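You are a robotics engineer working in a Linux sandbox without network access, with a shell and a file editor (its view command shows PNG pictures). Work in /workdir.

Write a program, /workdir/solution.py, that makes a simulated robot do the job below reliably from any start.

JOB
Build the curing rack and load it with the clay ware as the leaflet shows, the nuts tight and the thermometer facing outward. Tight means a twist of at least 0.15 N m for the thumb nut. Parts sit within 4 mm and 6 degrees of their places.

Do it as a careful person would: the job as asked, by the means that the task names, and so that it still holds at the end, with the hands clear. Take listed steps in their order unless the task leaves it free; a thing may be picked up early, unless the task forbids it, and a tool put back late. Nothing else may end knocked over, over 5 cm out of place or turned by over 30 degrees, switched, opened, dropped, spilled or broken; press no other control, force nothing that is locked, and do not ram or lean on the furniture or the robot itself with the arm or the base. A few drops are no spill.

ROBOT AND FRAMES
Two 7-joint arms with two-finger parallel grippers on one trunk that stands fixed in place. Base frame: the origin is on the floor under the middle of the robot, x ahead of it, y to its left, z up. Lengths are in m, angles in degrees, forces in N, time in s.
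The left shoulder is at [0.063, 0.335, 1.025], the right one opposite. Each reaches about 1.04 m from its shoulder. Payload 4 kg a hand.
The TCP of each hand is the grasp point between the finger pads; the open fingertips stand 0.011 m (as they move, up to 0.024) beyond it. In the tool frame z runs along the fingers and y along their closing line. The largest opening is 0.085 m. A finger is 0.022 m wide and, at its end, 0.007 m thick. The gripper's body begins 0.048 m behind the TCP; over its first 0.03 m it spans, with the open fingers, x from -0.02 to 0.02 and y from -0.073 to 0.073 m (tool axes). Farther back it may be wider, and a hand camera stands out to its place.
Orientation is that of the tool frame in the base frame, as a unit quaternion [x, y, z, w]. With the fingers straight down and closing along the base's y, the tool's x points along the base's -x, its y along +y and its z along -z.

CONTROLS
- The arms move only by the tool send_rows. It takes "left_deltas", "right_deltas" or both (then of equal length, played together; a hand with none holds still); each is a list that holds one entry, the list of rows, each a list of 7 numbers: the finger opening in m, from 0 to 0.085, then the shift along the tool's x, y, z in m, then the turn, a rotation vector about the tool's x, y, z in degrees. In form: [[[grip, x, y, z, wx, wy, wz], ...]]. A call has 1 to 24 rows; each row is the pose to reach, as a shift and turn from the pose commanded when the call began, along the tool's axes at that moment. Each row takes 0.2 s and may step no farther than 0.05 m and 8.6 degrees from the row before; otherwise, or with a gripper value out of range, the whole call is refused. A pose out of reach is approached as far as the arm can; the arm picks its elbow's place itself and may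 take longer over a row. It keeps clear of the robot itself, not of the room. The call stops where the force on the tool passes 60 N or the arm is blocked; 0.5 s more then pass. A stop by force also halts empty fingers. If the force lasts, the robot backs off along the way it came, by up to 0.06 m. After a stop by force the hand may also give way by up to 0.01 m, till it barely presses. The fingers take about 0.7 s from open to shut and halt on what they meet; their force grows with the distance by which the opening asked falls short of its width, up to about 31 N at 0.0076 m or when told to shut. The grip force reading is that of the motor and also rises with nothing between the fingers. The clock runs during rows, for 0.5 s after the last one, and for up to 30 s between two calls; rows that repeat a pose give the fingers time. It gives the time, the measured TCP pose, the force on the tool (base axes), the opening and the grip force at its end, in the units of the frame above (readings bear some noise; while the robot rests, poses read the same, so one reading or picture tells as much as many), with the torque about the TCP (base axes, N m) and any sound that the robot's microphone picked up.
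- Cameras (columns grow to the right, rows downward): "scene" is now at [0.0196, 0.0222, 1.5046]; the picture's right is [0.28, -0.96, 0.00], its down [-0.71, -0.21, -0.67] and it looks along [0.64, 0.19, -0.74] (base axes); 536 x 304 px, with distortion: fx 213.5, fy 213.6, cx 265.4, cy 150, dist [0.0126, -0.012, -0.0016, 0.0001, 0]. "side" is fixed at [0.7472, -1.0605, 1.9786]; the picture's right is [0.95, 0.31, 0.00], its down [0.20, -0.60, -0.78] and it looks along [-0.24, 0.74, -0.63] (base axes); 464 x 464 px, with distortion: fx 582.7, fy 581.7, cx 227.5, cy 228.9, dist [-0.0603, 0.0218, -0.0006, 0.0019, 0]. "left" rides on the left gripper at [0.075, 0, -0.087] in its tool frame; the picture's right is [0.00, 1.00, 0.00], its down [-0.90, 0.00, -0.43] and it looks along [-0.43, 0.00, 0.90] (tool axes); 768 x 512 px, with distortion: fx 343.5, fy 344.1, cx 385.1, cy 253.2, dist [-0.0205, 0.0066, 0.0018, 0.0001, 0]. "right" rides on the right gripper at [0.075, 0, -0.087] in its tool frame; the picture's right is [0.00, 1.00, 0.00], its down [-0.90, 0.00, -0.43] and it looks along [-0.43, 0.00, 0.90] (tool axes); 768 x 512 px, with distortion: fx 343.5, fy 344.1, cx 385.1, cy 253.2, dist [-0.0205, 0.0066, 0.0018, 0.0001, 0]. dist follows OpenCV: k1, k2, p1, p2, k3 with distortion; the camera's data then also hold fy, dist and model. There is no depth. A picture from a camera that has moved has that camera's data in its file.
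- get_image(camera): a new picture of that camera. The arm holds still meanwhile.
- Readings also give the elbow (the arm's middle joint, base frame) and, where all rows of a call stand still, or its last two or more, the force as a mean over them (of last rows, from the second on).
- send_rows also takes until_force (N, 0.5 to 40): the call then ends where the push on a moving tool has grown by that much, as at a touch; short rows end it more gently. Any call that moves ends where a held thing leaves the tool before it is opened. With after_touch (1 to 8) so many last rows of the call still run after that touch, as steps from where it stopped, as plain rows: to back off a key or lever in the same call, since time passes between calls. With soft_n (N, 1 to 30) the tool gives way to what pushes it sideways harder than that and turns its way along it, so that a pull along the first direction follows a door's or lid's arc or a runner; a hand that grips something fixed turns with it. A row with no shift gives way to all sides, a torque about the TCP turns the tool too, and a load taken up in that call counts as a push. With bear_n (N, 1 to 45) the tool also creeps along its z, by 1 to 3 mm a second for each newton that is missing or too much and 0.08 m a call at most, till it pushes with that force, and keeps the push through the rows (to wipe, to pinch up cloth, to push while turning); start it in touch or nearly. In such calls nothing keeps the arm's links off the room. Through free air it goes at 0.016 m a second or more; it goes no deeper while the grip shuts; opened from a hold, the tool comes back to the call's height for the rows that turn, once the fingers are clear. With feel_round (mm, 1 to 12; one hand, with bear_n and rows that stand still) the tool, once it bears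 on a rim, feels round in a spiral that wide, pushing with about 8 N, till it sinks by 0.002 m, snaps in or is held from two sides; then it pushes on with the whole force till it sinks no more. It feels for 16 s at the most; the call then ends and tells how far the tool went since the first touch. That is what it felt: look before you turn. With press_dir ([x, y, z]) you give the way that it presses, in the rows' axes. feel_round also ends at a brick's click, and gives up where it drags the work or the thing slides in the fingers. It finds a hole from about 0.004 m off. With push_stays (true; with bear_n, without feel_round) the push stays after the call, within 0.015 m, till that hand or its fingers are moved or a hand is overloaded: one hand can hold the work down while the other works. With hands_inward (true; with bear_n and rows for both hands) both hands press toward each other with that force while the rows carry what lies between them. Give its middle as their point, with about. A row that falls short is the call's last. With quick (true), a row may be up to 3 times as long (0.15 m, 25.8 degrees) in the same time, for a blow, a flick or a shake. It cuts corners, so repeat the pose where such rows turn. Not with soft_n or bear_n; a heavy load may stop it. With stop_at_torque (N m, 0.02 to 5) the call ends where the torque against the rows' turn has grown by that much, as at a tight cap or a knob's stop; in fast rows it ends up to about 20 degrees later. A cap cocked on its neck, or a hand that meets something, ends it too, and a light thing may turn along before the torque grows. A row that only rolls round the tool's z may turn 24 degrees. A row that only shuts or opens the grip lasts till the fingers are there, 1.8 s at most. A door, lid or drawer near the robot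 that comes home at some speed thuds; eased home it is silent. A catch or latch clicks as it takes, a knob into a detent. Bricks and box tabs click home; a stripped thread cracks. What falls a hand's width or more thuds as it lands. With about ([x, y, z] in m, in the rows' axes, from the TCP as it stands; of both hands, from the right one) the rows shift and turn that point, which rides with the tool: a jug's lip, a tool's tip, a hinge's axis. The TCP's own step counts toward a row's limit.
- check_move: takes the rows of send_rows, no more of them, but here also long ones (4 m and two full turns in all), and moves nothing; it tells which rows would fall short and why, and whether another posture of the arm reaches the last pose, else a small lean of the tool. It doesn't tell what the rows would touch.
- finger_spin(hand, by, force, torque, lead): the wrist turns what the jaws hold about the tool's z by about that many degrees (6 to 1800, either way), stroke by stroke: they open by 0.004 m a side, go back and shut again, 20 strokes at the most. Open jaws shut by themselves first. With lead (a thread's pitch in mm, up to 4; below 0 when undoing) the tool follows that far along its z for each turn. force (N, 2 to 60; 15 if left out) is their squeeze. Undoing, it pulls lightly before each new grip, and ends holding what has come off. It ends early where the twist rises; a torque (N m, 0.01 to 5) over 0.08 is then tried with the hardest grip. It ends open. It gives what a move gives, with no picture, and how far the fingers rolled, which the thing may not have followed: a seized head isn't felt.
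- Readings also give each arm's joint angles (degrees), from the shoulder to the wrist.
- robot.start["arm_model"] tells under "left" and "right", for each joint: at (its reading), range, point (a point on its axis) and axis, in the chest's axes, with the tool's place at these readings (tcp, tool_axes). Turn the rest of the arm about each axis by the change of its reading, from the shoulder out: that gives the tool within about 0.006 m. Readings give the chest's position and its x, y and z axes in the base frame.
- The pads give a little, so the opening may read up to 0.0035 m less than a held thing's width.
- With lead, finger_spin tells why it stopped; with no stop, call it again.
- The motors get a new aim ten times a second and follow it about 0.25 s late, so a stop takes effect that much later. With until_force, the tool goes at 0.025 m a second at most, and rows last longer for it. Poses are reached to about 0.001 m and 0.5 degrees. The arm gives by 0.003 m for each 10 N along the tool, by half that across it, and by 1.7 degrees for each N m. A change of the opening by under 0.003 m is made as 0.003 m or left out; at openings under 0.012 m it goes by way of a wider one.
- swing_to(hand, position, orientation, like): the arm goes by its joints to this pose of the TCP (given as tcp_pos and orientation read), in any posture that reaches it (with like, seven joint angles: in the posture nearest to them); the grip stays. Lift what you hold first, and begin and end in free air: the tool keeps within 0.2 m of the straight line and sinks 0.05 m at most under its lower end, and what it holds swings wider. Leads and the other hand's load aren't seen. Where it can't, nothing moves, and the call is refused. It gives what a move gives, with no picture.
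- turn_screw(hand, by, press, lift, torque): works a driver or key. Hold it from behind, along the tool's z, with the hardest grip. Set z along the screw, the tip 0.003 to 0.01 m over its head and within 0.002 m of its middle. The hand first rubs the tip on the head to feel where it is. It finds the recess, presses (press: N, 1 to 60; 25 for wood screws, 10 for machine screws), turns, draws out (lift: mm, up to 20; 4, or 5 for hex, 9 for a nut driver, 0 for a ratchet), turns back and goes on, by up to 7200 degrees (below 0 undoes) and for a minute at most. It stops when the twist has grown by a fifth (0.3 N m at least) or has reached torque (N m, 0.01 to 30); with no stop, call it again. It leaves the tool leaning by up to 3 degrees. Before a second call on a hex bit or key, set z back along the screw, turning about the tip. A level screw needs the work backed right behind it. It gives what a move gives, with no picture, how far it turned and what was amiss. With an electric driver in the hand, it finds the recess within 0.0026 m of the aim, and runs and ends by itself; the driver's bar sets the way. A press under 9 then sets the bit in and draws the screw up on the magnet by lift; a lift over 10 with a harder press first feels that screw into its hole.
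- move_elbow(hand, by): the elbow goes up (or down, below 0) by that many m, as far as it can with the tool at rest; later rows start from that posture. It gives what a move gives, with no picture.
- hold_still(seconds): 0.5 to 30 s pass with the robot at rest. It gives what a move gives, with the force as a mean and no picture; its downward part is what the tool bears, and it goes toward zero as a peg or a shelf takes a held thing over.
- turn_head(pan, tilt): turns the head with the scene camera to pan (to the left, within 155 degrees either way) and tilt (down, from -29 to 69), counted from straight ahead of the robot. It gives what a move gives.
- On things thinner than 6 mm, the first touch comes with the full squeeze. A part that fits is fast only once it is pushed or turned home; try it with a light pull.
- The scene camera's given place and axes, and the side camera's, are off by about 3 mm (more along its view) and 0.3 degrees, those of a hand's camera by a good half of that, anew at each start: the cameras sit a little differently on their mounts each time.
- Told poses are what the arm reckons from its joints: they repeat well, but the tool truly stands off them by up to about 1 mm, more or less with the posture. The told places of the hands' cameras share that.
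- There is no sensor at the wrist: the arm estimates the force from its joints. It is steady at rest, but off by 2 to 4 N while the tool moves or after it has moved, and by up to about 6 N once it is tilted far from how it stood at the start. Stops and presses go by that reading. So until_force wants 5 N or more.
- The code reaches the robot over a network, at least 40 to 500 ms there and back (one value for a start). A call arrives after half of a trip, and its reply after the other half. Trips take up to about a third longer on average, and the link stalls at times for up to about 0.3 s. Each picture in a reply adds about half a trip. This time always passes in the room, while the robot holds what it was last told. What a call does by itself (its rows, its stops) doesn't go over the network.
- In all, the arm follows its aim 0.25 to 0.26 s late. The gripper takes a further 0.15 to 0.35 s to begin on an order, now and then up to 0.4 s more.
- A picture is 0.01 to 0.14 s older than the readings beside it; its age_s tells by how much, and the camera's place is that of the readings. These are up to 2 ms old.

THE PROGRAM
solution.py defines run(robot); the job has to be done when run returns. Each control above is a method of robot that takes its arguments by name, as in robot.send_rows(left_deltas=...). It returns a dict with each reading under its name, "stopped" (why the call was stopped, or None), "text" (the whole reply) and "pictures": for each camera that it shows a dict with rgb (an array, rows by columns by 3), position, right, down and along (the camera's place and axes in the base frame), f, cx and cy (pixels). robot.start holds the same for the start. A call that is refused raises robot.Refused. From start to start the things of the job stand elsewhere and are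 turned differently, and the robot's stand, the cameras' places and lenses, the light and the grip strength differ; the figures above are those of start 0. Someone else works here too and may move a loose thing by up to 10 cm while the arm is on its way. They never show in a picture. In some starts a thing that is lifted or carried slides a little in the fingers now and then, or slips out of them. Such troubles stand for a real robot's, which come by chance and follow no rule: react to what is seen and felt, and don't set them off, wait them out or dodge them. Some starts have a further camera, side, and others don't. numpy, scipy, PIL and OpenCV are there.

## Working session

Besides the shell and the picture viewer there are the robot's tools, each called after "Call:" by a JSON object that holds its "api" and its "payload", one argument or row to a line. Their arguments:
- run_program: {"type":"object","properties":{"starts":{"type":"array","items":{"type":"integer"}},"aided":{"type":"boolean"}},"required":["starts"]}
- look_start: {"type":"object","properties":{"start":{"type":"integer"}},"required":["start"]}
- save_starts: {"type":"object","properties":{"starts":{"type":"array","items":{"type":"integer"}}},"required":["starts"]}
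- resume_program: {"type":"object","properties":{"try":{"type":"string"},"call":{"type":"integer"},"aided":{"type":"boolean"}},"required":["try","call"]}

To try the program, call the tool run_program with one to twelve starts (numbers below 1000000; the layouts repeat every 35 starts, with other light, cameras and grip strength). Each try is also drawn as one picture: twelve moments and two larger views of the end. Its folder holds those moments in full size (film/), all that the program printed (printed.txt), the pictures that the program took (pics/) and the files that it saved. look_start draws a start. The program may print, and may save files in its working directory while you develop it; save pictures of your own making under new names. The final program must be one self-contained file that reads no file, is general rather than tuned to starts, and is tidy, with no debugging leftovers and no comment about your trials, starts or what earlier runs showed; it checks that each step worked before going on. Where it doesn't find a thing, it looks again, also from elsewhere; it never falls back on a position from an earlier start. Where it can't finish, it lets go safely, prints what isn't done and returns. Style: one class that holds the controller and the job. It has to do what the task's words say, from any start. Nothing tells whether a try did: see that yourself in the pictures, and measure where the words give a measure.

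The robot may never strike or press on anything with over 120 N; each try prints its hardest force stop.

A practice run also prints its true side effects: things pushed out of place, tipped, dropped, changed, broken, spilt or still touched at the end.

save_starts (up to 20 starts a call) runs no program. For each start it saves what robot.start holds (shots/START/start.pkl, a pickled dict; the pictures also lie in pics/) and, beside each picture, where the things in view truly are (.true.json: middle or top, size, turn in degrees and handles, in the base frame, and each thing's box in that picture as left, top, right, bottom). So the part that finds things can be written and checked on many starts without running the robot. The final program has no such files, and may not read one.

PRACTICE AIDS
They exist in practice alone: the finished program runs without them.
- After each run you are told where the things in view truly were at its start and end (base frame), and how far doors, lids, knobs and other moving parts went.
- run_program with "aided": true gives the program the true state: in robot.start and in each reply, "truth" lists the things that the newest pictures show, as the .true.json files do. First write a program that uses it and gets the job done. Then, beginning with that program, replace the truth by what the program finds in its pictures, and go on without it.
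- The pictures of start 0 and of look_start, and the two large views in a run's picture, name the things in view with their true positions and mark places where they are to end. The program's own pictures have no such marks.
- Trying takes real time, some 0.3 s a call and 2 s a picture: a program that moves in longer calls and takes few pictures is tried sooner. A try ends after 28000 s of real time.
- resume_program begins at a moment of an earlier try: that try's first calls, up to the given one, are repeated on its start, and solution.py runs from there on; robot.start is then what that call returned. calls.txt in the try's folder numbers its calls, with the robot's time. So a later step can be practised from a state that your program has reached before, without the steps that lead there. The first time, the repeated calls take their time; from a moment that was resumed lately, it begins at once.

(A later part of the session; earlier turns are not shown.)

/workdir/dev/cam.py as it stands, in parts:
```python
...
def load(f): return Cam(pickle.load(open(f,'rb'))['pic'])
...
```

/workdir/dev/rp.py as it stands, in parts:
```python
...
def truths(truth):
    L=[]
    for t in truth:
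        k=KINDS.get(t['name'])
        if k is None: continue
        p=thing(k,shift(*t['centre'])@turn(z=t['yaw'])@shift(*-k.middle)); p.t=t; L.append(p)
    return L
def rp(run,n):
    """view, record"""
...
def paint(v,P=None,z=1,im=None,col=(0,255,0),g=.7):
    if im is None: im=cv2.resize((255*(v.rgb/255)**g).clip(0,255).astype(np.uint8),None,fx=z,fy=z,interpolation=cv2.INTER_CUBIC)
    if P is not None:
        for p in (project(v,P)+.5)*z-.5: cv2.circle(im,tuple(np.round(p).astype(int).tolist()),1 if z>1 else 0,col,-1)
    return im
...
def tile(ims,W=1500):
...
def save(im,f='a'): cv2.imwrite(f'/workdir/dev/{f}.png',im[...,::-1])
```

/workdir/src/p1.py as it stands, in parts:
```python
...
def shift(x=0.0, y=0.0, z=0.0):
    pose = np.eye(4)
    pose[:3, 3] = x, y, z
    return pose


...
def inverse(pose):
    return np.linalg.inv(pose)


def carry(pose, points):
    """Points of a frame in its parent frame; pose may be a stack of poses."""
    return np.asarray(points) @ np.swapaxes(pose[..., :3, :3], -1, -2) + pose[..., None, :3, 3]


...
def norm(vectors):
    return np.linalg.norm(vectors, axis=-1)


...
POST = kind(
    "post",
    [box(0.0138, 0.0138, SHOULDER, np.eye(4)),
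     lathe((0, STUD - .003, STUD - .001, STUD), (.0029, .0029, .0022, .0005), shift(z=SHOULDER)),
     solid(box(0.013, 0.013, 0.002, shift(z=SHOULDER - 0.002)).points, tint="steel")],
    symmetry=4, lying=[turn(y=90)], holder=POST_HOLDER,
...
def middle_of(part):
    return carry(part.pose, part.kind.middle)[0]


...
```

```bash
cd /workdir/runs; grep -v "swing_to was\|MISS\|reach its goal" 025_start3/log.txt | cut -c1-170 | sed -n '/pick deck/,$p' | grep -v "^.*order until_fo=8.0 ->None" | head -130
```

```text
  730.9 c437   pick deck(0.5960,0.3452,0.9400 y0.1 t0.0) left
  743.2 c443   measure_seat v105 pan(0.4707,0.0431,0.9285 y89.3 t0.0) err[0.7,1.1,-0.5 y0.3 T0] q1.81
  743.2 c443   pick deck(0.5960,0.3452,0.9400 y0.1 t0.0) left
  756.4 c449   measure_seat v106 pan(0.4707,0.0432,0.9286 y89.2 t0.0) err[0.7,1.2,-0.4 y0.2 T0] q1.86
  756.4 c449   pick deck(0.5960,0.3452,0.9400 y0.1 t0.0) left
  764.4 c452    examine v107x1 deck(0.5951,0.3432,0.9401 y0.0 t0.0) err[0.1,1.2,-0.9 y0.0 T0] q2.07 s0.92
  774.7 c459    lift v109 e[-0.3 -0.5 -0.3] w0.0519 F25.6 tilt0 left
  781.5 c462   measure_load v110 deck(0.4706,0.0446,1.0638 y-90.9 t0.9) err[-0.4,0.6,-0.2 y0.1 T0] q1.77/1.77 in[-0.4 -0.   8.5]
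  783.2 c464   measure_load v111 deck(0.4705,0.0430,1.0456 y-90.9 t0.4) err[-0.5,1.0,-0.4 y0.1 T1] q1.73/1.74 in[-0.3 -0.   8.5]
  785.0 c466   measure_load v112 deck(0.4713,0.0433,1.0464 y-90.8 t0.0) err[0.3,0.3,-0.6 y0.2 T0] q1.73/1.76 in[-0.3 -0.   8.5]
  789.1 c467   order until_fo=6.0 -> the force on the tool changed by as much as was a  z1.0375 F[0.2, -3.3, -1.1] w0.0519
  792.6 c470   examine v113x1 deck(0.4709,0.0433,1.0287 y-90.8 t0.0) err[-0.1,1.3,-1.3 y0.2 T0] q2.05 s0.90
  792.6 c470  fill SEATED deck cpu 57
  792.6 c470   pick nut(0.4870,-0.4112,0.9325 y0.0 t0.0) right
  808.0 c477    examine v114x1 nut(0.4866,-0.4124,0.9322 y0.0 t0.0) err[1.6,0.6,0.2 T0] q2.15 s1.00
  812.0 c480    examine v115x2 nut(0.4862,-0.4123,0.9316 y0.0 t0.0) err[1.2,0.7,-0.4 T0] q2.15 s1.00
  813.6 c482    examine v116x2 nut(0.4863,-0.4123,0.9316 y0.0 t0.0) err[1.3,0.7,-0.4 T0] q2.16 s1.00
  816.9 c484    lift v116 e[ 0.1  0.3 -0.4] w0.0261 F25.6 tilt0 right
  816.9 c484   set_down
  823.8 c487    measure_load v117 nut(0.2818,0.0008,0.9428 y120.0 t0.3) err[0.8,2.8,-0.2 T1] q2.07/2.09 in[-0.1 -0.  19.2]
  828.4 c489    order until_fo=6.0 -> the force on the tool changed by as much as was a  z0.9417 F[-1.7, -1.5, 0.9] w0.0261
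  831.7 c491  fill OPEN nut cpu 58
  831.7 c491   pick nut(0.2799,0.0001,0.9225 y120.0 t0.4) left
  848.5 c498    examine v118x1 nut(0.2800,-0.0007,0.9228 y120.0 t0.0) err[-0.0,0.3,0.8 T0] q2.09 s1.00
  852.6 c501    examine v119x2 nut(0.2800,-0.0008,0.9230 y120.0 t0.0) err[0.0,0.2,1.0 T0] q2.08 s1.00
  854.2 c503    examine v120x2 nut(0.2799,-0.0009,0.9229 y120.0 t0.0) err[-0.1,0.1,0.9 T0] q2.09 s1.00
  857.7 c505    lift v120 e[ 0.3 -0.2 -0.4] w0.0261 F25.7 tilt0 left
  864.2 c508   measure_load v121 nut(0.5351,0.1753,1.0547 y-110.5 t0.2) err[1.1,1.3,0.7 T0] q2.11/2.13 in[ 0.1 -0.  19.3]
  864.2 c508   measure_seat v121 deck(0.4713,0.0438,1.0294 y-90.7 t0.0) err[0.3,1.8,-0.6 y0.3 T0] q1.30
  866.1 c510   measure_load v122 nut(0.5357,0.1748,1.0366 y-110.6 t0.2) err[0.7,1.8,-0.4 T0] q2.16/2.16 in[ 0.1  0.  19.4]
  866.1 c510   measure_seat v122 deck(0.4701,0.0427,1.0282 y-91.1 t0.0) err[-0.9,0.7,-1.8 y-0.1 T0] q1.37
  868.0 c512   measure_load v123 nut(0.5358,0.1738,1.0355 y-111.1 t0.2) err[0.8,1.8,0.5 T0] q2.17/2.17 in[ 0.1  0.  19.3]
  868.0 c512   measure_seat v123 deck(0.4701,0.0426,1.0283 y-91.1 t0.0) err[-0.9,0.6,-1.7 y-0.1 T0] q1.31
  870.7 c513   order until_fo=6.0 -> the force on the tool changed by as much as was a  z1.0499 F[0.2, -1.1, 1.1] w0.0261
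  874.5 c516   order until_fo=6.0 -> the force on the tool changed by as much as was a  z1.0539 F[0.8, -2.1, 0.1] w0.0261
  878.2 c519   order until_fo=6.0 -> the force on the tool changed by as much as was a  z1.0538 F[0.4, -2.2, 0.3] w0.0261
  882.4 c522   order until_fo=6.0 -> the force on the tool changed by as much as was a  z1.0498 F[0.4, -2.1, 1.3] w0.0261
  889.1 c524    order bear_n=5 ->None  z1.0494 F[1.1, -4.0, 4.0] w0.0261
  891.0 c525   twist 0.020 made 180
  896.3 c528   centre_on v124 nut(0.5351,0.1747,1.0300 y-91.1 t0.0) err[0.1,1.7,-0.0 T0] h7.2 q2.23
  903.3 c530    order bear_n=5 ->None  z1.0478 F[2.9, -3.7, 5.1] w0.0261
  905.2 c531   twist 0.029 made 180
  916.3 c534    order bear_n=5 ->None  z1.0443 F[1.2, -2.5, 5.6] w0.0261
  918.2 c535   twist 0.030 made 180
  929.3 c538    order bear_n=5 ->None  z1.0416 F[-0.2, -2.8, 5.5] w0.0255
  931.2 c539   twist 0.019 made 180
  935.0 c541   centre_on v125 nut(0.5350,0.1744,1.0285 y-91.1 t0.0) err[0.0,1.4,0.5 T0] h5.6 q2.24
  942.4 c543    order bear_n=5 ->None  z1.0404 F[-1.0, -2.4, 3.4] w0.0255
  943.9 c544   twist 0.070 made 180
  955.0 c547    order bear_n=5 ->None  z1.0406 F[0.4, -2.3, 5.4] w0.0255
  956.9 c548   twist 0.229 made 180
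  960.6 c550   centre_on v126 nut(0.5352,0.1745,1.0273 y-91.1 t0.0) err[0.2,1.5,0.3 T0] h4.5 q2.24
  967.5 c553   twist 0.150 made 180
  970.8 c555   centre_on v127 nut(0.5347,0.1743,1.0271 y-91.1 t0.0) err[0.7,1.3,0.1 T0] h4.3 q2.25
  977.6 c558   twist -0.033 made 180
  987.4 c562   twist 0.020 made 180
  997.1 c566   twist 0.110 made 180
 1001.7 c569   centre_on v128 nut(0.5353,0.1742,1.0257 y-91.1 t0.0) err[0.3,1.2,0.7 T0] h2.9 q2.23
 1008.0 c572   twist -0.059 made 180
 1017.5 c576   twist -0.081 made 180
 1027.0 c580   twist 0.347 made 180
 1031.5 c583   centre_on v129 nut(0.5351,0.1748,1.0246 y-91.1 t0.0) err[0.1,1.8,0.6 T0] h1.7 q2.22
 1037.9 c586   twist 0.277 made 180
 1042.5 c589   centre_on v130 nut(0.5350,0.1746,1.0244 y-91.1 t0.0) err[-0.0,1.6,0.4 T0] h1.5 q2.22
 1044.4 c590  fill SEATED nut cpu 61
 1044.4 c590   pick nut(0.5451,-0.4120,0.9325 y0.0 t0.0) right
 1058.7 c597    examine v131x1 nut(0.5446,-0.4119,0.9322 y0.0 t0.0) err[1.6,1.1,0.2 T0] q2.15 s1.00
 1062.6 c600    examine v132x2 nut(0.5443,-0.4119,0.9313 y0.0 t0.0) err[1.3,1.1,-0.7 T0] q2.08 s1.00
 1064.2 c602    examine v133x2 nut(0.5443,-0.4119,0.9316 y0.0 t0.0) err[1.3,1.1,-0.4 T0] q2.12 s1.00
 1067.5 c604    lift v133 e[-0.5  0.6  0.1] w0.0261 F25.5 tilt0 right
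 1074.3 c607   measure_load v134 nut(0.4100,0.1763,1.0534 y118.6 t0.1) err[1.0,1.3,-1.6 T1] q2.29/2.30 in[-0.6 -0.1 19.7]
 1074.3 c607   measure_seat v134 deck(0.4688,0.0451,1.0290 y-90.6 t0.0) err[-0.2,2.1,-1.0 y0.4 T0] q1.32
 1076.5 c609   measure_load v135 nut(0.4078,0.1779,1.0362 y119.4 t0.0) err[0.8,0.9,-0.8 T1] q2.23/2.26 in[-0.6 -0.1 19.7]
 1076.5 c609   measure_seat v135 deck(0.4689,0.0447,1.0281 y-91.1 t0.0) err[-0.1,1.7,-1.9 y-0.1 T0] q1.41
 1079.0 c610   order until_fo=6.0 -> the force on the tool changed by as much as was a  z1.0532 F[-2.4, -0.4, 0.7] w0.0261
 1083.2 c613   order until_fo=6.0 -> the force on the tool changed by as much as was a  z1.053 F[-2.2, -0.2, 0.7] w0.0261
 1087.2 c616   order until_fo=6.0 -> the force on the tool changed by as much as was a  z1.0533 F[-2.1, -1.2, 0.7] w0.0261
 1091.4 c619   order until_fo=6.0 -> the force on the tool changed by as much as was a  z1.053 F[-1.2, -1.0, 1.4] w0.0261
 1095.5 c622   order until_fo=6.0 -> the force on the tool changed by as much as was a  z1.0531 F[-1.9, -0.9, 0.2] w0.0261
 1099.7 c625   order until_fo=6.0 -> the force on the tool changed by as much as was a  z1.0532 F[-1.7, -0.2, 0.2] w0.0261
 1104.5 c628   order until_fo=6.0 -> the force on the tool changed by as much as was a  z1.0492 F[-1.4, 0.1, 0.7] w0.0261
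 1111.2 c630    order bear_n=5 ->None  z1.0483 F[1.0, -2.2, 5.7] w0.0261
 1113.2 c631   twist 0.020 made 180
 1118.5 c634   centre_on v136 nut(0.4082,0.1767,1.0286 y-91.1 t0.0) err[0.2,1.7,-1.4 T1] h5.9 q2.28
 1125.6 c636    order bear_n=5 ->None  z1.0467 F[0.9, -0.8, 5.4] w0.0261
 1127.6 c637   twist 0.022 made 180
 1138.5 c640    order bear_n=5 ->None  z1.0414 F[-0.2, -1.8, 4.0] w0.0261
 1140.5 c641   twist 0.040 made 180
 1151.5 c644    order bear_n=5 ->None  z1.0395 F[-0.8, -2.0, 4.9] w0.0255
 1153.4 c645   twist 0.063 made 180
 1157.3 c647   centre_on v137 nut(0.4093,0.1758,1.0271 y-91.1 t0.0) err[0.3,1.8,-0.9 T0] h4.4 q2.30
 1164.8 c650   twist 0.000 made 180
 1176.0 c654   twist 0.046 made 180
 1187.3 c658   twist 0.024 made 180
 1191.1 c660   centre_on v138 nut(0.4092,0.1760,1.0257 y-91.1 t0.0) err[0.2,2.0,-1.3 T0] h3.0 q2.30
 1199.0 c663   twist 0.024 made 180
 1210.2 c667   twist 0.018 made 180
 1221.1 c671   twist -0.013 made 180
 1225.0 c673   centre_on v139 nut(0.4093,0.1754,1.0240 y-91.1 t0.0) err[0.3,1.4,-1.0 T0] h1.3 q2.31
 1233.1 c676   twist 0.054 made 180
 1244.4 c680   twist -0.025 made 180
 1255.6 c684   twist 0.233 made 180
 1259.4 c686   centre_on v140 nut(0.4092,0.1758,1.0229 y-91.1 t0.0) err[0.2,1.8,-1.1 T0] h0.2 q2.28
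 1267.1 c689   twist 0.172 made 179
 1270.9 c691   centre_on v141 nut(0.4089,0.1762,1.0229 y-91.1 t0.0) err[-0.1,2.2,-1.1 T0] h0.2 q2.29
 1273.1 c692  fill SEATED nut cpu 63
 1273.1 c692   pick nut(0.6029,-0.4108,0.9325 y0.0 t0.0) right
 1292.8 c696    examine v142x1 nut(0.6021,-0.4118,0.9332 y0.0 t0.0) err[1.1,1.2,1.2 T0] q2.10 s1.00
 1296.8 c699    examine v143x2 nut(0.6026,-0.4123,0.9341 y0.0 t0.0) err[1.6,0.7,2.1 T0] q2.11 s1.00
 1298.4 c701    examine v144x2 nut(0.6026,-0.4124,0.9340 y0.0 t0.0) err[1.6,0.6,2.0 T0] q2.10 s1.00
 1301.7 c703    lift v144 e[-0.1 -0.4  0.3] w0.0252 F26.2 tilt0 right
 1309.3 c707  empty_hand
 1309.3 c707   set_down
 1318.0 c711   order until_fo=6.0 ->None  z1.0283 F[-1.2, 1.1, 0.4] w0.0252
 1319.2 c712   order until_fo=6.0 ->None  z1.0179 F[-1.0, 1.4, -0.4] w0.0252
 1322.6 c714  seek nut(0.3033,-0.0196,0.9981 y104.4 t0.9)
 1341.9 c718   inspect nut(0.2900,-0.0607,0.9324 y-180.0 t180.0)
 1349.3 c720    examine v146x1 nut(0.2899,-0.0604,0.9270 y180.0 t177.9) err[0.9,1.6,5.0 T0] q1.81 s1.00
 1353.4 c722    examine v147x2 nut(0.2896,-0.0607,0.9259 y180.0 t178.1) err[0.6,1.3,3.9 T0] q1.82 s1.00
 1353.4 c722   inspect nut(0.2896,-0.0607,0.9259 y180.0 t178.1)
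 1357.7 c724    examine v148x1 nut(0.2895,-0.0608,0.9260 y180.0 t178.1) err[0.5,1.2,4.0 T0] q1.85 s1.00
 1362.0 c726    examine v149x2 nut(0.2894,-0.0610,0.9258 y180.0 t178.1) err[0.4,1.0,3.8 T0] q1.82 s1.00
 1362.0 c726  !! fill RuntimeError('no hand can bring the nut to its seat')
 1362.0 c726   inspect nut(0.2894,-0.0610,0.9258 y180.0 t178.1)
 1366.4 c728    examine v150x1 nut(0.2895,-0.0609,0.9259 y180.0 t178.1) err[0.5,1.1,3.9 T0] q1.85 s1.00
 1370.5 c730    examine v151x2 nut(0.2894,-0.0610,0.9257 y180.0 t178.1) err[0.4,1.0,3.7 T0] q1.81 s1.00
 1370.5 c730  !! fill RuntimeError('no hand can bring the nut to its seat')
 1370.5 c730   inspect nut(0.2894,-0.0610,0.9257 y180.0 t178.1)
 1374.8 c732    examine v152x1 nut(0.2893,-0.0608,0.9258 y180.0 t178.1) err[0.3,1.2,3.8 T0] q1.86 s1.00
 1378.8 c734    examine v153x2 nut(0.2894,-0.0608,0.9256 y180.0 t178.1) err[0.4,1.2,3.6 T0] q1.84 s1.00
```

```bash
cd /workdir; python3 - <<'EOF'
import json,glob
for st in (0,27):
  for f in sorted(glob.glob(f'shots/{st}/pics/*.true.json'))[:4]:
    d=json.load(open(f)); L=d if isinstance(d,list) else d['things']
    for t in L:
        if 'deck' in t['name']: print(st,f[-20:],t)
import numpy as np
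print('layout: deck x y yaw | pan x y yaw')
for st in range(35):
    T={}
    for f in glob.glob(f'shots/{st}/pics/*.true.json'):
        d=json.load(open(f)); L=d if isinstance(d,list) else d['things']
        for t in L: T[t['name']]=t
    a,b=T['upper deck'],T['blue oven pan']
    print(st,a['centre'][:2],a['yaw'],'|',b['centre'][:2],b['yaw'],end='   ' if st%2==0 else '\n')
EOF
ls runs/025_start2 | head -20; ls start0/pics
```

```text
0 s/000_left.true.json {'name': 'upper deck', 'centre': [0.584, 0.494, 0.941], 'size': [0.3, 0.165, 0.032], 'yaw': 2.0, 'tilt': 0, 'foot_top_z': [0.925, 0.957], 'box': [577, 250, 747, 413]}
0 /000_right.true.json {'name': 'upper deck', 'centre': [0.584, 0.494, 0.941], 'size': [0.3, 0.165, 0.032], 'yaw': 2.0, 'tilt': 0, 'foot_top_z': [0.925, 0.957]}
0 /000_scene.true.json {'name': 'upper deck', 'centre': [0.584, 0.494, 0.941], 'size': [0.3, 0.165, 0.032], 'yaw': 2.0, 'tilt': 0, 'foot_top_z': [0.925, 0.957], 'box': [157, 94, 227, 152]}
0 s/000_side.true.json {'name': 'upper deck', 'centre': [0.584, 0.494, 0.941], 'size': [0.3, 0.165, 0.032], 'yaw': 2.0, 'tilt': 0, 'foot_top_z': [0.925, 0.957], 'box': [280, 163, 382, 204]}
27 s/000_left.true.json {'name': 'upper deck', 'centre': [0.455, 0.344, 0.941], 'size': [0.3, 0.165, 0.032], 'yaw': 90.0, 'tilt': 0, 'foot_top_z': [0.925, 0.957], 'box': [504, 179, 772, 331]}
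27 /000_right.true.json {'name': 'upper deck', 'centre': [0.455, 0.344, 0.941], 'size': [0.3, 0.165, 0.032], 'yaw': 90.0, 'tilt': 0, 'foot_top_z': [0.925, 0.957], 'box': [761, 283, 772, 303]}
27 /000_scene.true.json {'name': 'upper deck', 'centre': [0.455, 0.344, 0.941], 'size': [0.3, 0.165, 0.032], 'yaw': 90.0, 'tilt': 0, 'foot_top_z': [0.925, 0.957], 'box': [117, 132, 226, 182]}
27 s/000_side.true.json {'name': 'upper deck', 'centre': [0.455, 0.344, 0.941], 'size': [0.3, 0.165, 0.032], 'yaw': 90.0, 'tilt': 0, 'foot_top_z': [0.925, 0.957], 'box': [233, 141, 330, 214]}
layout: deck x y yaw | pan x y yaw
0 [0.584, 0.494] 2.0 | [0.466, 0.192] -140.0   1 [0.608, 0.411] 0.0 | [0.492, 0.05] 119.0
2 [0.599, 0.5] 2.0 | [0.514, 0.23] 92.0   3 [0.595, 0.342] 0.0 | [0.47, 0.042] -91.0
4 [0.605, 0.398] 2.0 | [0.463, 0.059] -140.0   5 [0.587, 0.502] 0.0 | [0.49, 0.251] 174.0
6 [0.589, 0.4] 0.0 | [0.461, 0.102] 174.0   7 [0.599, 0.397] -2.0 | [0.537, 0.088] -84.0
8 [0.61, 0.388] 0.0 | [0.549, 0.119] -93.0   9 [0.61, 0.438] 0.0 | [0.478, 0.087] -132.0
10 [0.6, 0.454] 2.0 | [0.472, 0.174] -70.0   11 [0.617, 0.457] -1.0 | [0.549, 0.161] -90.0
12 [0.617, 0.398] 1.0 | [0.495, 0.071] -67.0   13 [0.61, 0.338] 0.0 | [0.485, 0.046] 113.0
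14 [0.615, 0.302] 2.0 | [0.536, 0.012] -96.0   15 [0.61, 0.288] 0.0 | [0.526, 0.008] -78.0
16 [0.605, 0.444] 1.0 | [0.508, 0.156] 107.0   17 [0.606, 0.451] -1.0 | [0.495, 0.165] -89.0
18 [0.606, 0.348] 3.0 | [0.475, -0.042] 11.0   19 [0.622, 0.35] -2.0 | [0.564, 0.058] 104.0
20 [0.656, 0.303] -2.0 | [0.549, 0.005] -61.0   21 [0.58, 0.499] -2.0 | [0.51, 0.175] -83.0
22 [0.64, 0.297] 0.0 | [0.524, 0.086] 171.0   23 [0.576, 0.397] -2.0 | [0.469, 0.048] -43.0
24 [0.61, 0.388] 0.0 | [0.472, 0.029] -89.0   25 [0.59, 0.298] -2.0 | [0.465, -0.049] 44.0
26 [0.61, 0.388] 0.0 | [0.502, 0.068] -84.0   27 [0.455, 0.344] 90.0 | [0.49, -0.006] 178.0
28 [0.611, 0.302] 3.0 | [0.509, 0.007] -93.0   29 [0.603, 0.453] 2.0 | [0.473, 0.11] -178.0
30 [0.577, 0.301] -3.0 | [0.543, -0.031] -83.0   31 [0.66, 0.338] 0.0 | [0.59, 0.025] -98.0
32 [0.59, 0.456] 0.0 | [0.521, 0.138] -93.0   33 [0.591, 0.404] 2.0 | [0.465, 0.111] -40.0
34 [0.597, 0.39] 0.0 | [0.502, 0.076] 116.0   calls.txt
film
film.png
log.txt
pics
printed.txt
s0041.pkl
s0061.pkl
s0082.pkl
s0109.pkl
s0134.pkl
s0160.pkl
s0179.pkl
solution.py
v001.jpg
v001.pkl
v002.jpg
v002.pkl
v003.jpg
v003.pkl
000_left.json
000_left.png
000_right.json
000_right.png
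000_scene.json
000_scene.png
000_side.json
000_side.png
```

View /workdir/runs/025_start2/film.png

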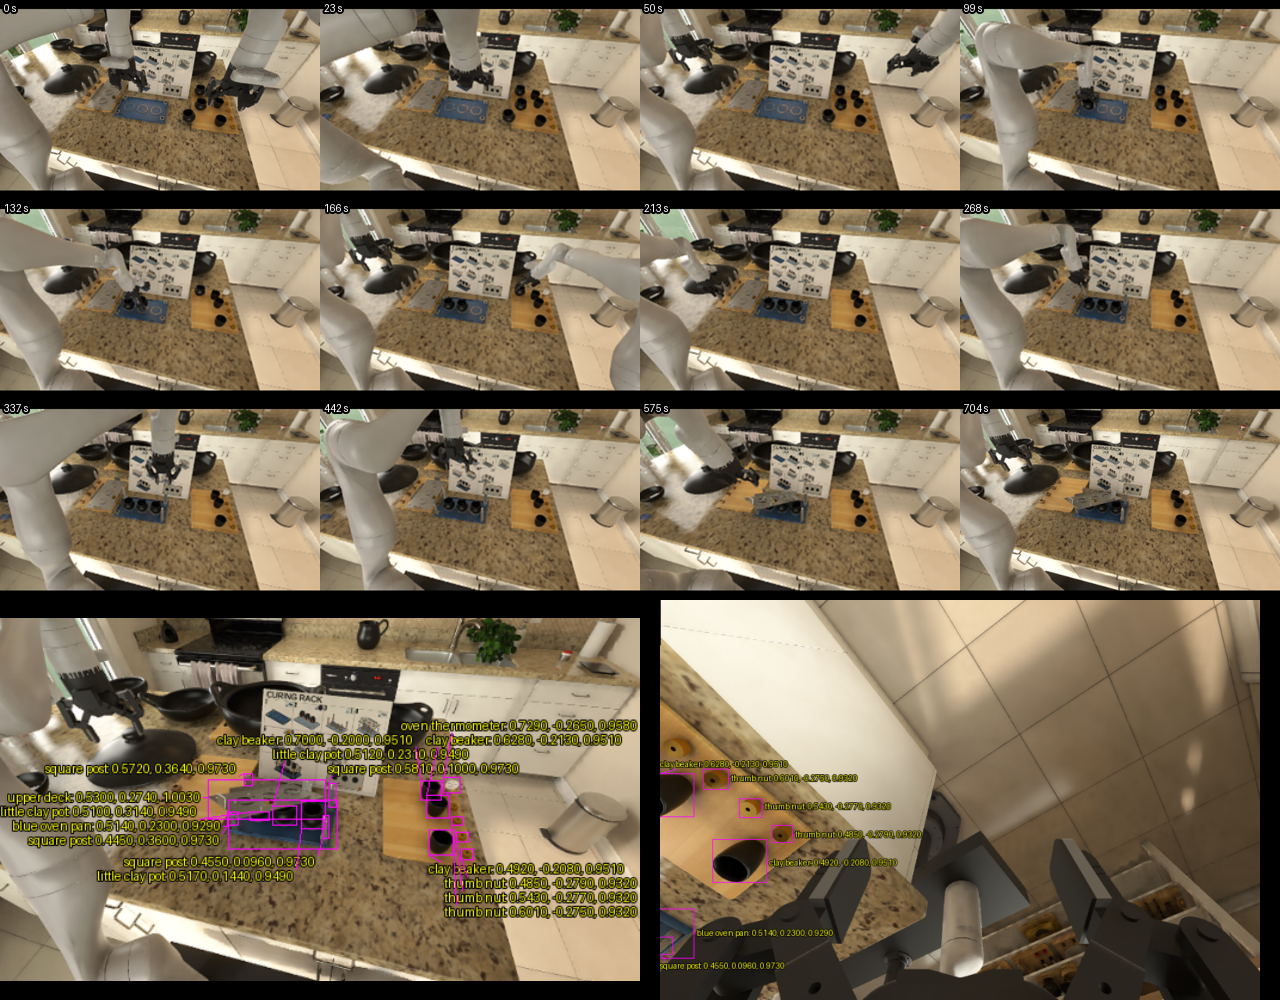

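```bash
cd /workdir/dev; export OMP_NUM_THREADS=1 OPENBLAS_NUM_THREADS=1; python3 - <<'EOF'
from rp import *
ims=[paint(rp('025_start2',n)[0]) for n in (66,68,70,77)]
save(tile(ims,1600))
EOF
```

```text
(no output)
```

View /workdir/dev/a.png

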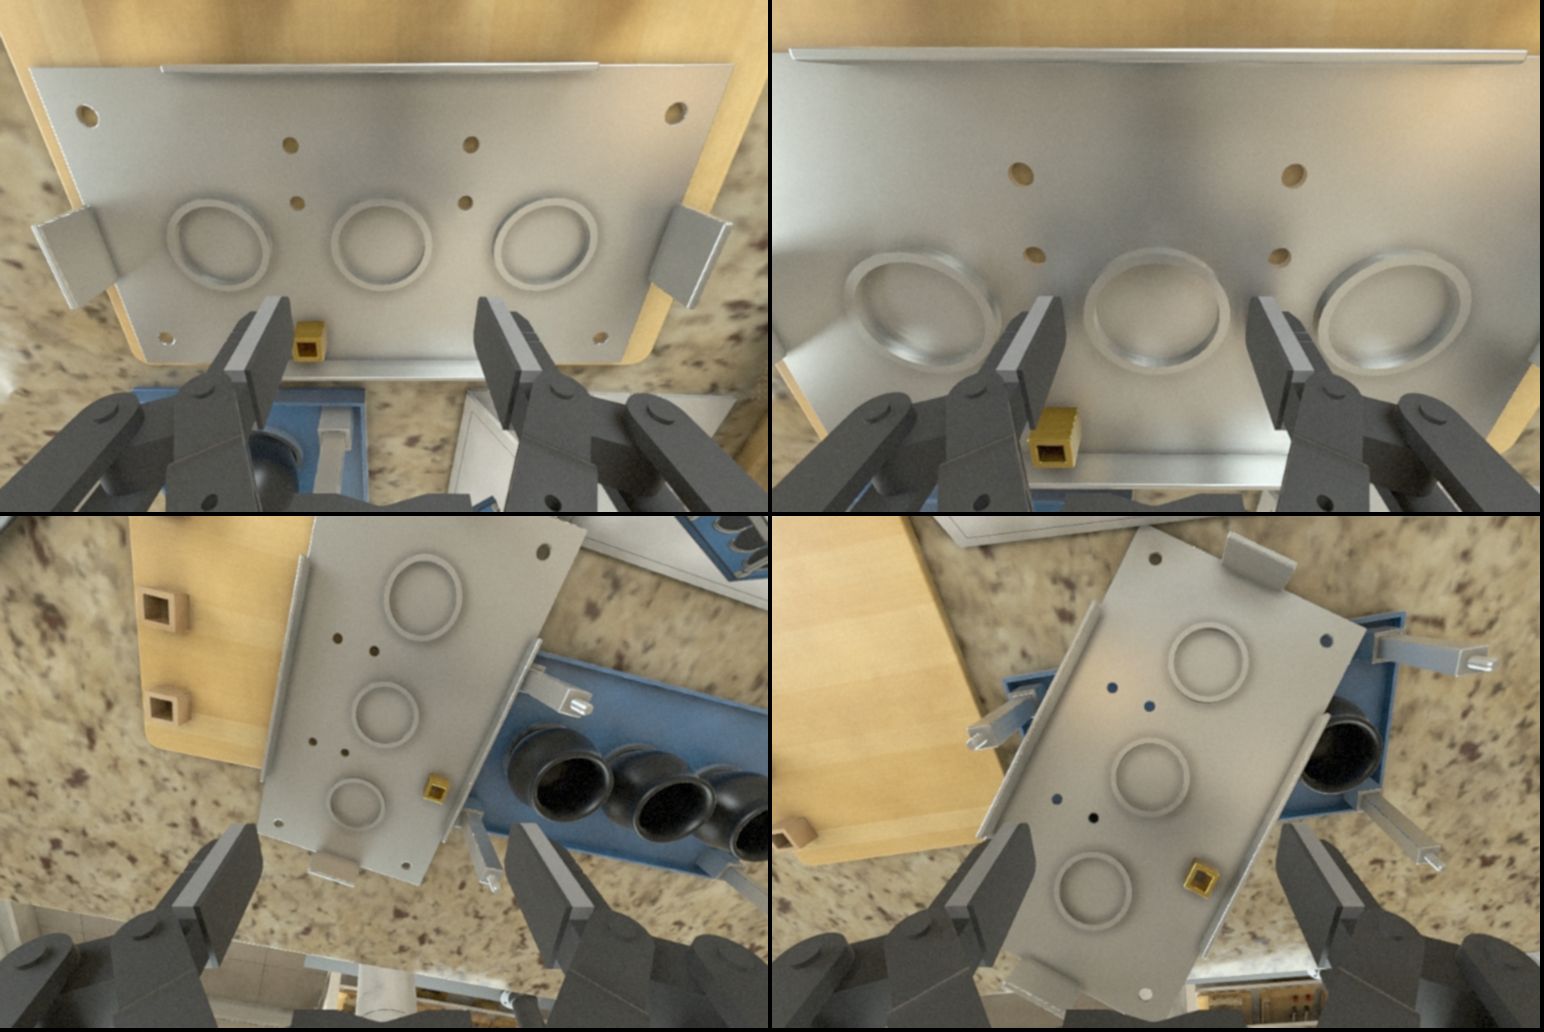

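```bash
cd /workdir/dev; export OMP_NUM_THREADS=1 OPENBLAS_NUM_THREADS=1; cat > slides.py <<'EOF'
from rp import *
def tool(s,h):
    T=shift(*s[h+'_tcp_pos']); T[:3,:3]=Rotation.from_quat(s[h+'_orientation']).as_matrix(); return T
for run in sorted(sum([glob.glob(f'/workdir/runs/{a}*') for a in sys.argv[1:]],[])):
    prev=None; out=[]; ref=None
    for f in sorted(glob.glob(run+'/v*.pkl')):
        d=pickle.load(open(f,'rb'))
        if d.get('load'):
            i,h=d['load'][:2]; k=globals()[d['things'][i][0]]
            def rel(d):
                L=[p for p in truths(d['truth']) if p.kind is k]
                if not L: return None
                T=tool(d['state'],h); p=min(L,key=lambda p:norm(middle_of(p)-T[:3,3]))
                return carry(inverse(T),middle_of(p))[0]*1000,p.t['tilt']
            r=rel(d)
            if prev is not None and not prev.get('load'):
                ref=rel(prev); out.append(f"| {k.name[:3] if k is not POST else 'pst'}"); last=ref
            if r is not None and ref is not None and last is not None and norm(r[0]-last[0])>1.9:
                e=r[0]-ref[0]; out.append(f"[{e[0]:.0f},{e[1]:.0f},{e[2]:.0f} T{r[1]}]"); last=r
        prev=d
    if out: print(run.split('/')[-1],' '.join(out))
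EOF
python3 slides.py 01 020 021 025
```

```text
019_start2 | pot | pot | pot | pot | pst | pst | pst [1,-3,1 T6] [1,-3,3 T2] | pst
019_start20 | pot | pot | pot | pot | pot | pot | pst | pst | pst [1,0,-3 T1] | pst | pst [-1,1,2 T7] | pst [1,2,-1 T5] | pst | pst
019_start3 | pot | pot | pot | pst | pst [0,2,1 T10]
019_start5 | pot | pot | pot | pot [0,-1,-2 T2] [-1,0,-8 T22] | pot | pot | pst | pst [-4,1,-0 T8]
020_start0 | pot | pot [-2,-0,2 T2] | pot | pot | pst | pst | pst | pst | pst [0,0,2 T11] | pst [-0,1,2 T9] [3,1,4 T9] | pst | pst | pst | pst | pst | dec | nut | nut
020_start14 | pot | pot | pot | pot | pst | pst | pst [-3,0,4 T7] | pst | pst | pst | pst | pst [-3,-1,2 T9]
020_start2 | pot | pot | pot [-2,0,0 T1] | pst | pst | pst | pst | dec | nut | nut [0,1,-1 T0] | nut | nut | nut | nut | nut [-490,37,120 T0] [-491,34,103 T0] [-491,37,104 T0] | bea | bea | bea
020_start20 | pot | pot | pot | pst | pst | pst | pst | dec | nut | nut | nut | nut | nut [-175,463,123 T1] [-176,464,108 T1] | bea | bea | bea
020_start3 | pot | pot | pot [-2,-1,-0 T0] | pst | pst | pst | pst | dec | nut | nut | nut | nut | nut [88,245,121 T0] [86,245,107 T0] | bea | bea | bea
020_start5 | pot | pot | pot | pst | pst [-0,1,2 T0] | pst | pst [0,2,1 T0] | dec | nut | nut | nut | nut | nut | nut [-1,2,-1 T1] | nut [-163,524,123 T0] [-161,522,108 T0] | bea | bea | bea | the | the
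020_start62 | pot | pot | pot | pst | pst | pst | pst | dec | nut | nut | nut [-2,0,-1 T0] | nut | nut [-151,391,121 T0] [-153,391,105 T0] | bea | bea | bea
025_start0 | pot | pot | pot | pst | pst | pst | pst [-0,-2,1 T0]
025_start14 | pot | pot | pot | pst | pst | pst | pst
025_start2 | pot | pot | pot | pst | pst | pst | pst
025_start20 | pot | pot | pot | pst | pst | pst | pst | dec | nut | nut | nut | nut | nut
025_start3 | pot | pot | pot | pot [-2,0,1 T0] | pst [0,-2,-1 T4] | pst | pst | pst | pst | dec | nut | nut | nut [1,-1,-1 T1]
025_start43 | pot | pot | pot | pst | pst | pst | pst
```

```bash
cd /workdir/runs; grep -n -A12 "c703 " 025_start3/log.txt | cut -c1-200 | head -24; echo; grep -n "MISS right" -B3 025_start20/log.txt | cut -c1-200 | head -30; sed -n 700,712p 025_start3/calls.txt | cut -c1-200
```

```text
398: 1301.7 c703    lift v144 e[-0.1 -0.4  0.3] w0.0252 F26.2 tilt0 right
399- 1307.3 c705   drive MISS right [ 0.084 -0.091 -0.002] j[160.1, -61.7, 69.7, 67.9, -111.2, -117.3, 175.4]
400- 1308.2 c706   drive MISS right [ 0.002  0.003 -0.122] j[160.0, -61.0, 69.3, 67.8, -111.4, -117.5, 175.2]
401- 1308.2 c706   !! order RuntimeError('swing_to was refused: it found no way there; nothing moved')
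402- 1309.3 c707   drive MISS right [ 0.084 -0.086  0.005] j[160.2, -60.9, 69.2, 67.9, -111.5, -117.6, 175.4]
403- 1309.3 c707  !! fill RuntimeError("the right arm doesn't reach its goal")
404- 1309.3 c707  empty_hand
405- 1309.3 c707   set_down
406- 1310.2 c708    drive MISS right [ 0.009 -0.341  0.117] j[160.0, -60.3, 68.8, 67.8, -111.7, -117.7, 175.2]
407- 1311.1 c709    drive MISS right [ 0.001  0.003 -0.108] j[160.3, -59.0, 69.8, 66.5, -112.7, -117.7, 175.5]
408- 1311.1 c709    !! order RuntimeError('swing_to was refused: it found no way there; nothing moved')
409- 1314.5 c710    drive MISS right [ 0.004 -0.028  0.129] j[175.2, -29.5, 92.6, 87.8, -150.5, -90.0, 157.4]
410- 1314.5 c710   !! set_down RuntimeError("the right arm doesn't reach its goal")

275-  871.1 c452   centre_on v89 nut(0.6667,-0.0781,1.0246 y-61.0 t0.0) err[-0.3,0.9,0.6 T0] h0.6 q2.12
276-  872.9 c453  fill SEATED nut cpu 41
277-  872.9 c453   pick nut(0.6405,-0.4761,0.9324 y0.0 t0.0) right
278:  890.1 c456    drive MISS right [ 0.037 -0.039  0.195] j[160.3, -38.0, 168.0, 23.5, -171.8, -117.5, 133.9]
--
282-  898.0 c461    order until_fo=8.0 ->None  z0.952 F[-0.2, -1.3, -1.9] w0.0378
283-  898.0 c462    examine v91x2 nut(0.6402,-0.4768,0.9320 y0.0 t0.0) err[0.2,0.2,0.0 T0] q2.16 s1.00
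284-  901.0 c464    lift v91 e[-0.4  0.5  0.1] w0.0259 F29.9 tilt0 right
285:  907.3 c466   drive MISS right [ 0.16 -0.14 -0.  ] j[171.2, -61.5, 68.0, 71.2, -112.7, -117.4, 175.1]
286:  908.1 c467   drive MISS right [ 0.001  0.002 -0.119] j[171.4, -60.7, 67.9, 70.1, -113.1, -118.0, 175.4]
287-  908.1 c467   !! order RuntimeError('swing_to was refused: it found no way there; nothing moved')
288:  909.0 c468   drive MISS right [ 0.159 -0.136  0.006] j[171.6, -60.6, 67.8, 70.9, -112.9, -117.7, 175.3]
--
347- 1123.6 c570  fill SEATED nut cpu 46
348- 1123.6 c570   pick nut(0.6983,-0.4765,0.9324 y0.0 t0.0) right
349- 1132.0 c573    !! order RuntimeError('swing_to was refused: it found no way there; nothing moved')
350: 1133.7 c574    drive MISS right [ 0.133 -0.138  0.194] j[136.9, -38.0, 128.0, 31.7, -146.6, -117.7, 175.3]
351- 1133.7 c574   !! pick RuntimeError("the right arm doesn't reach its goal")
352- 1133.7 c574   pick nut(0.6983,-0.4765,0.9324 y0.0 t0.0) right
353- 1133.7 c574    !! order RuntimeError('swing_to was refused: it found no way there; nothing moved')
354: 1134.8 c575    drive MISS right [ 0.128 -0.129  0.194] j[137.1, -38.7, 124.6, 32.0, -143.8, -117.3, 175.1]
355- 1134.8 c575   !! pick RuntimeError("the right arm doesn't reach its goal")
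356- 1134.8 c575   pick nut(0.6983,-0.4765,0.9324 y0.0 t0.0) right
357- 1136.0 c576    !! order RuntimeError('swing_to was refused: it found no way there; nothing moved')
358: 1136.9 c577    drive MISS right [ 0.125 -0.119  0.194] j[137.6, -38.9, 124.0, 32.2, -143.4, -116.7, 175.7]
359- 1136.9 c577   !! pick RuntimeError("the right arm doesn't reach its goal")
360- 1136.9 c577   pick nut(0.6983,-0.4765,0.9324 y0.0 t0.0) right
361- 1138.1 c578    !! order RuntimeError('swing_to was refused: it found no way there; nothing moved')
362: 1139.0 c579    drive MISS right [ 0.124 -0.115  0.195] j[137.8, -39.6, 121.2, 31.4, -141.0, -117.6, 175.4]
363- 1139.0 c579   !! pick RuntimeError("the right arm doesn't reach its goal")
700 1298.4 s send_rows
701 1298.6 s get_image
702 1300.4 s send_rows
703 1301.7 s send_rows
704 1306.4 s send_rows
705 1307.3 s send_rows
706 1308.2 s send_rows
707 1309.3 s send_rows
708 1310.2 s send_rows
709 1311.1 s send_rows
710 1314.5 s send_rows
711 1318.0 s send_rows
712 1319.2 s send_rows
```

```bash
cd /workdir/dev; cat > jt.py <<'EOF'
import pickle,glob,sys,numpy as np
for run in sys.argv[1:]:
    print(run); last={}
    for f in sorted(glob.glob(f'/workdir/runs/{run}/v*.pkl')):
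        d=pickle.load(open(f,'rb')); s=d['state']
        for h in('left','right'):
            j=np.array(s[h+'_joint angles'])
            if (abs(j[2])>40 or (h in last and abs(last[h][2])>40)) and (h not in last or abs(j-last[h]).max()>12): print(' ',f[-8:-4],d['call'],h,j.round().astype(int).tolist(),np.round(s[h+'_tcp_pos'],2).tolist())
            last[h]=j
EOF
python3 jt.py 025_start20 025_start3 025_start0 025_start43| cut -c1-120; sed -n 452,457p ../runs/025_start20/calls.txt; sed -n 692,697p ../runs/025_start3/calls.txt
```

```text
025_start20
  v071 260 left [51, 37, 62, 70, -32, 91, -65] [0.54, 0.15, 1.05]
  v077 327 left [-34, 25, 2, 46, -1, 110, 1] [0.45, 0.6, 1.2]
  v090 459 right [147, -48, 134, 52, -148, -90, 119] [0.64, -0.48, 1.01]
  v092 470 right [150, -46, 77, 117, -134, -80, 122] [0.33, -0.16, 0.96]
  v093 484 right [114, -38, 99, 48, -136, -118, 155] [0.45, -0.6, 1.2]
  v098 508 left [81, 41, 91, 86, -40, 93, -53] [0.43, 0.09, 1.05]
025_start3
  v035 142 right [-6, 33, 72, 47, -35, 116, 22] [0.45, -0.6, 1.2]
  v038 153 right [49, 52, 84, 98, -89, 63, -109] [0.7, -0.25, 0.98]
  v039 161 right [-1, 41, 0, 55, -18, 75, -116] [0.7, -0.25, 1.02]
  v124 527 left [52, 37, 66, 72, -33, 91, -60] [0.53, 0.17, 1.05]
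  v131 597 left [-34, 25, 1, 46, 0, 109, 0] [0.45, 0.6, 1.2]
  v142 696 right [145, -42, 129, 67, -149, -85, 124] [0.6, -0.41, 1.01]
  v145 718 right [66, 2, -10, 79, 26, 93, -74] [0.27, -0.02, 1.22]
025_start0
025_start43
452 871.1 s send_rows
453 872.9 s send_rows
454 875.3 s send_rows
455 889.3 s swing_to
456 890.1 s send_rows
457 891.6 s swing_to
692 1273.1 s send_rows
693 1275.5 s send_rows
694 1289.4 s swing_to
695 1292.8 s send_rows
696 1293.0 s get_image
697 1294.3 s send_rows
```

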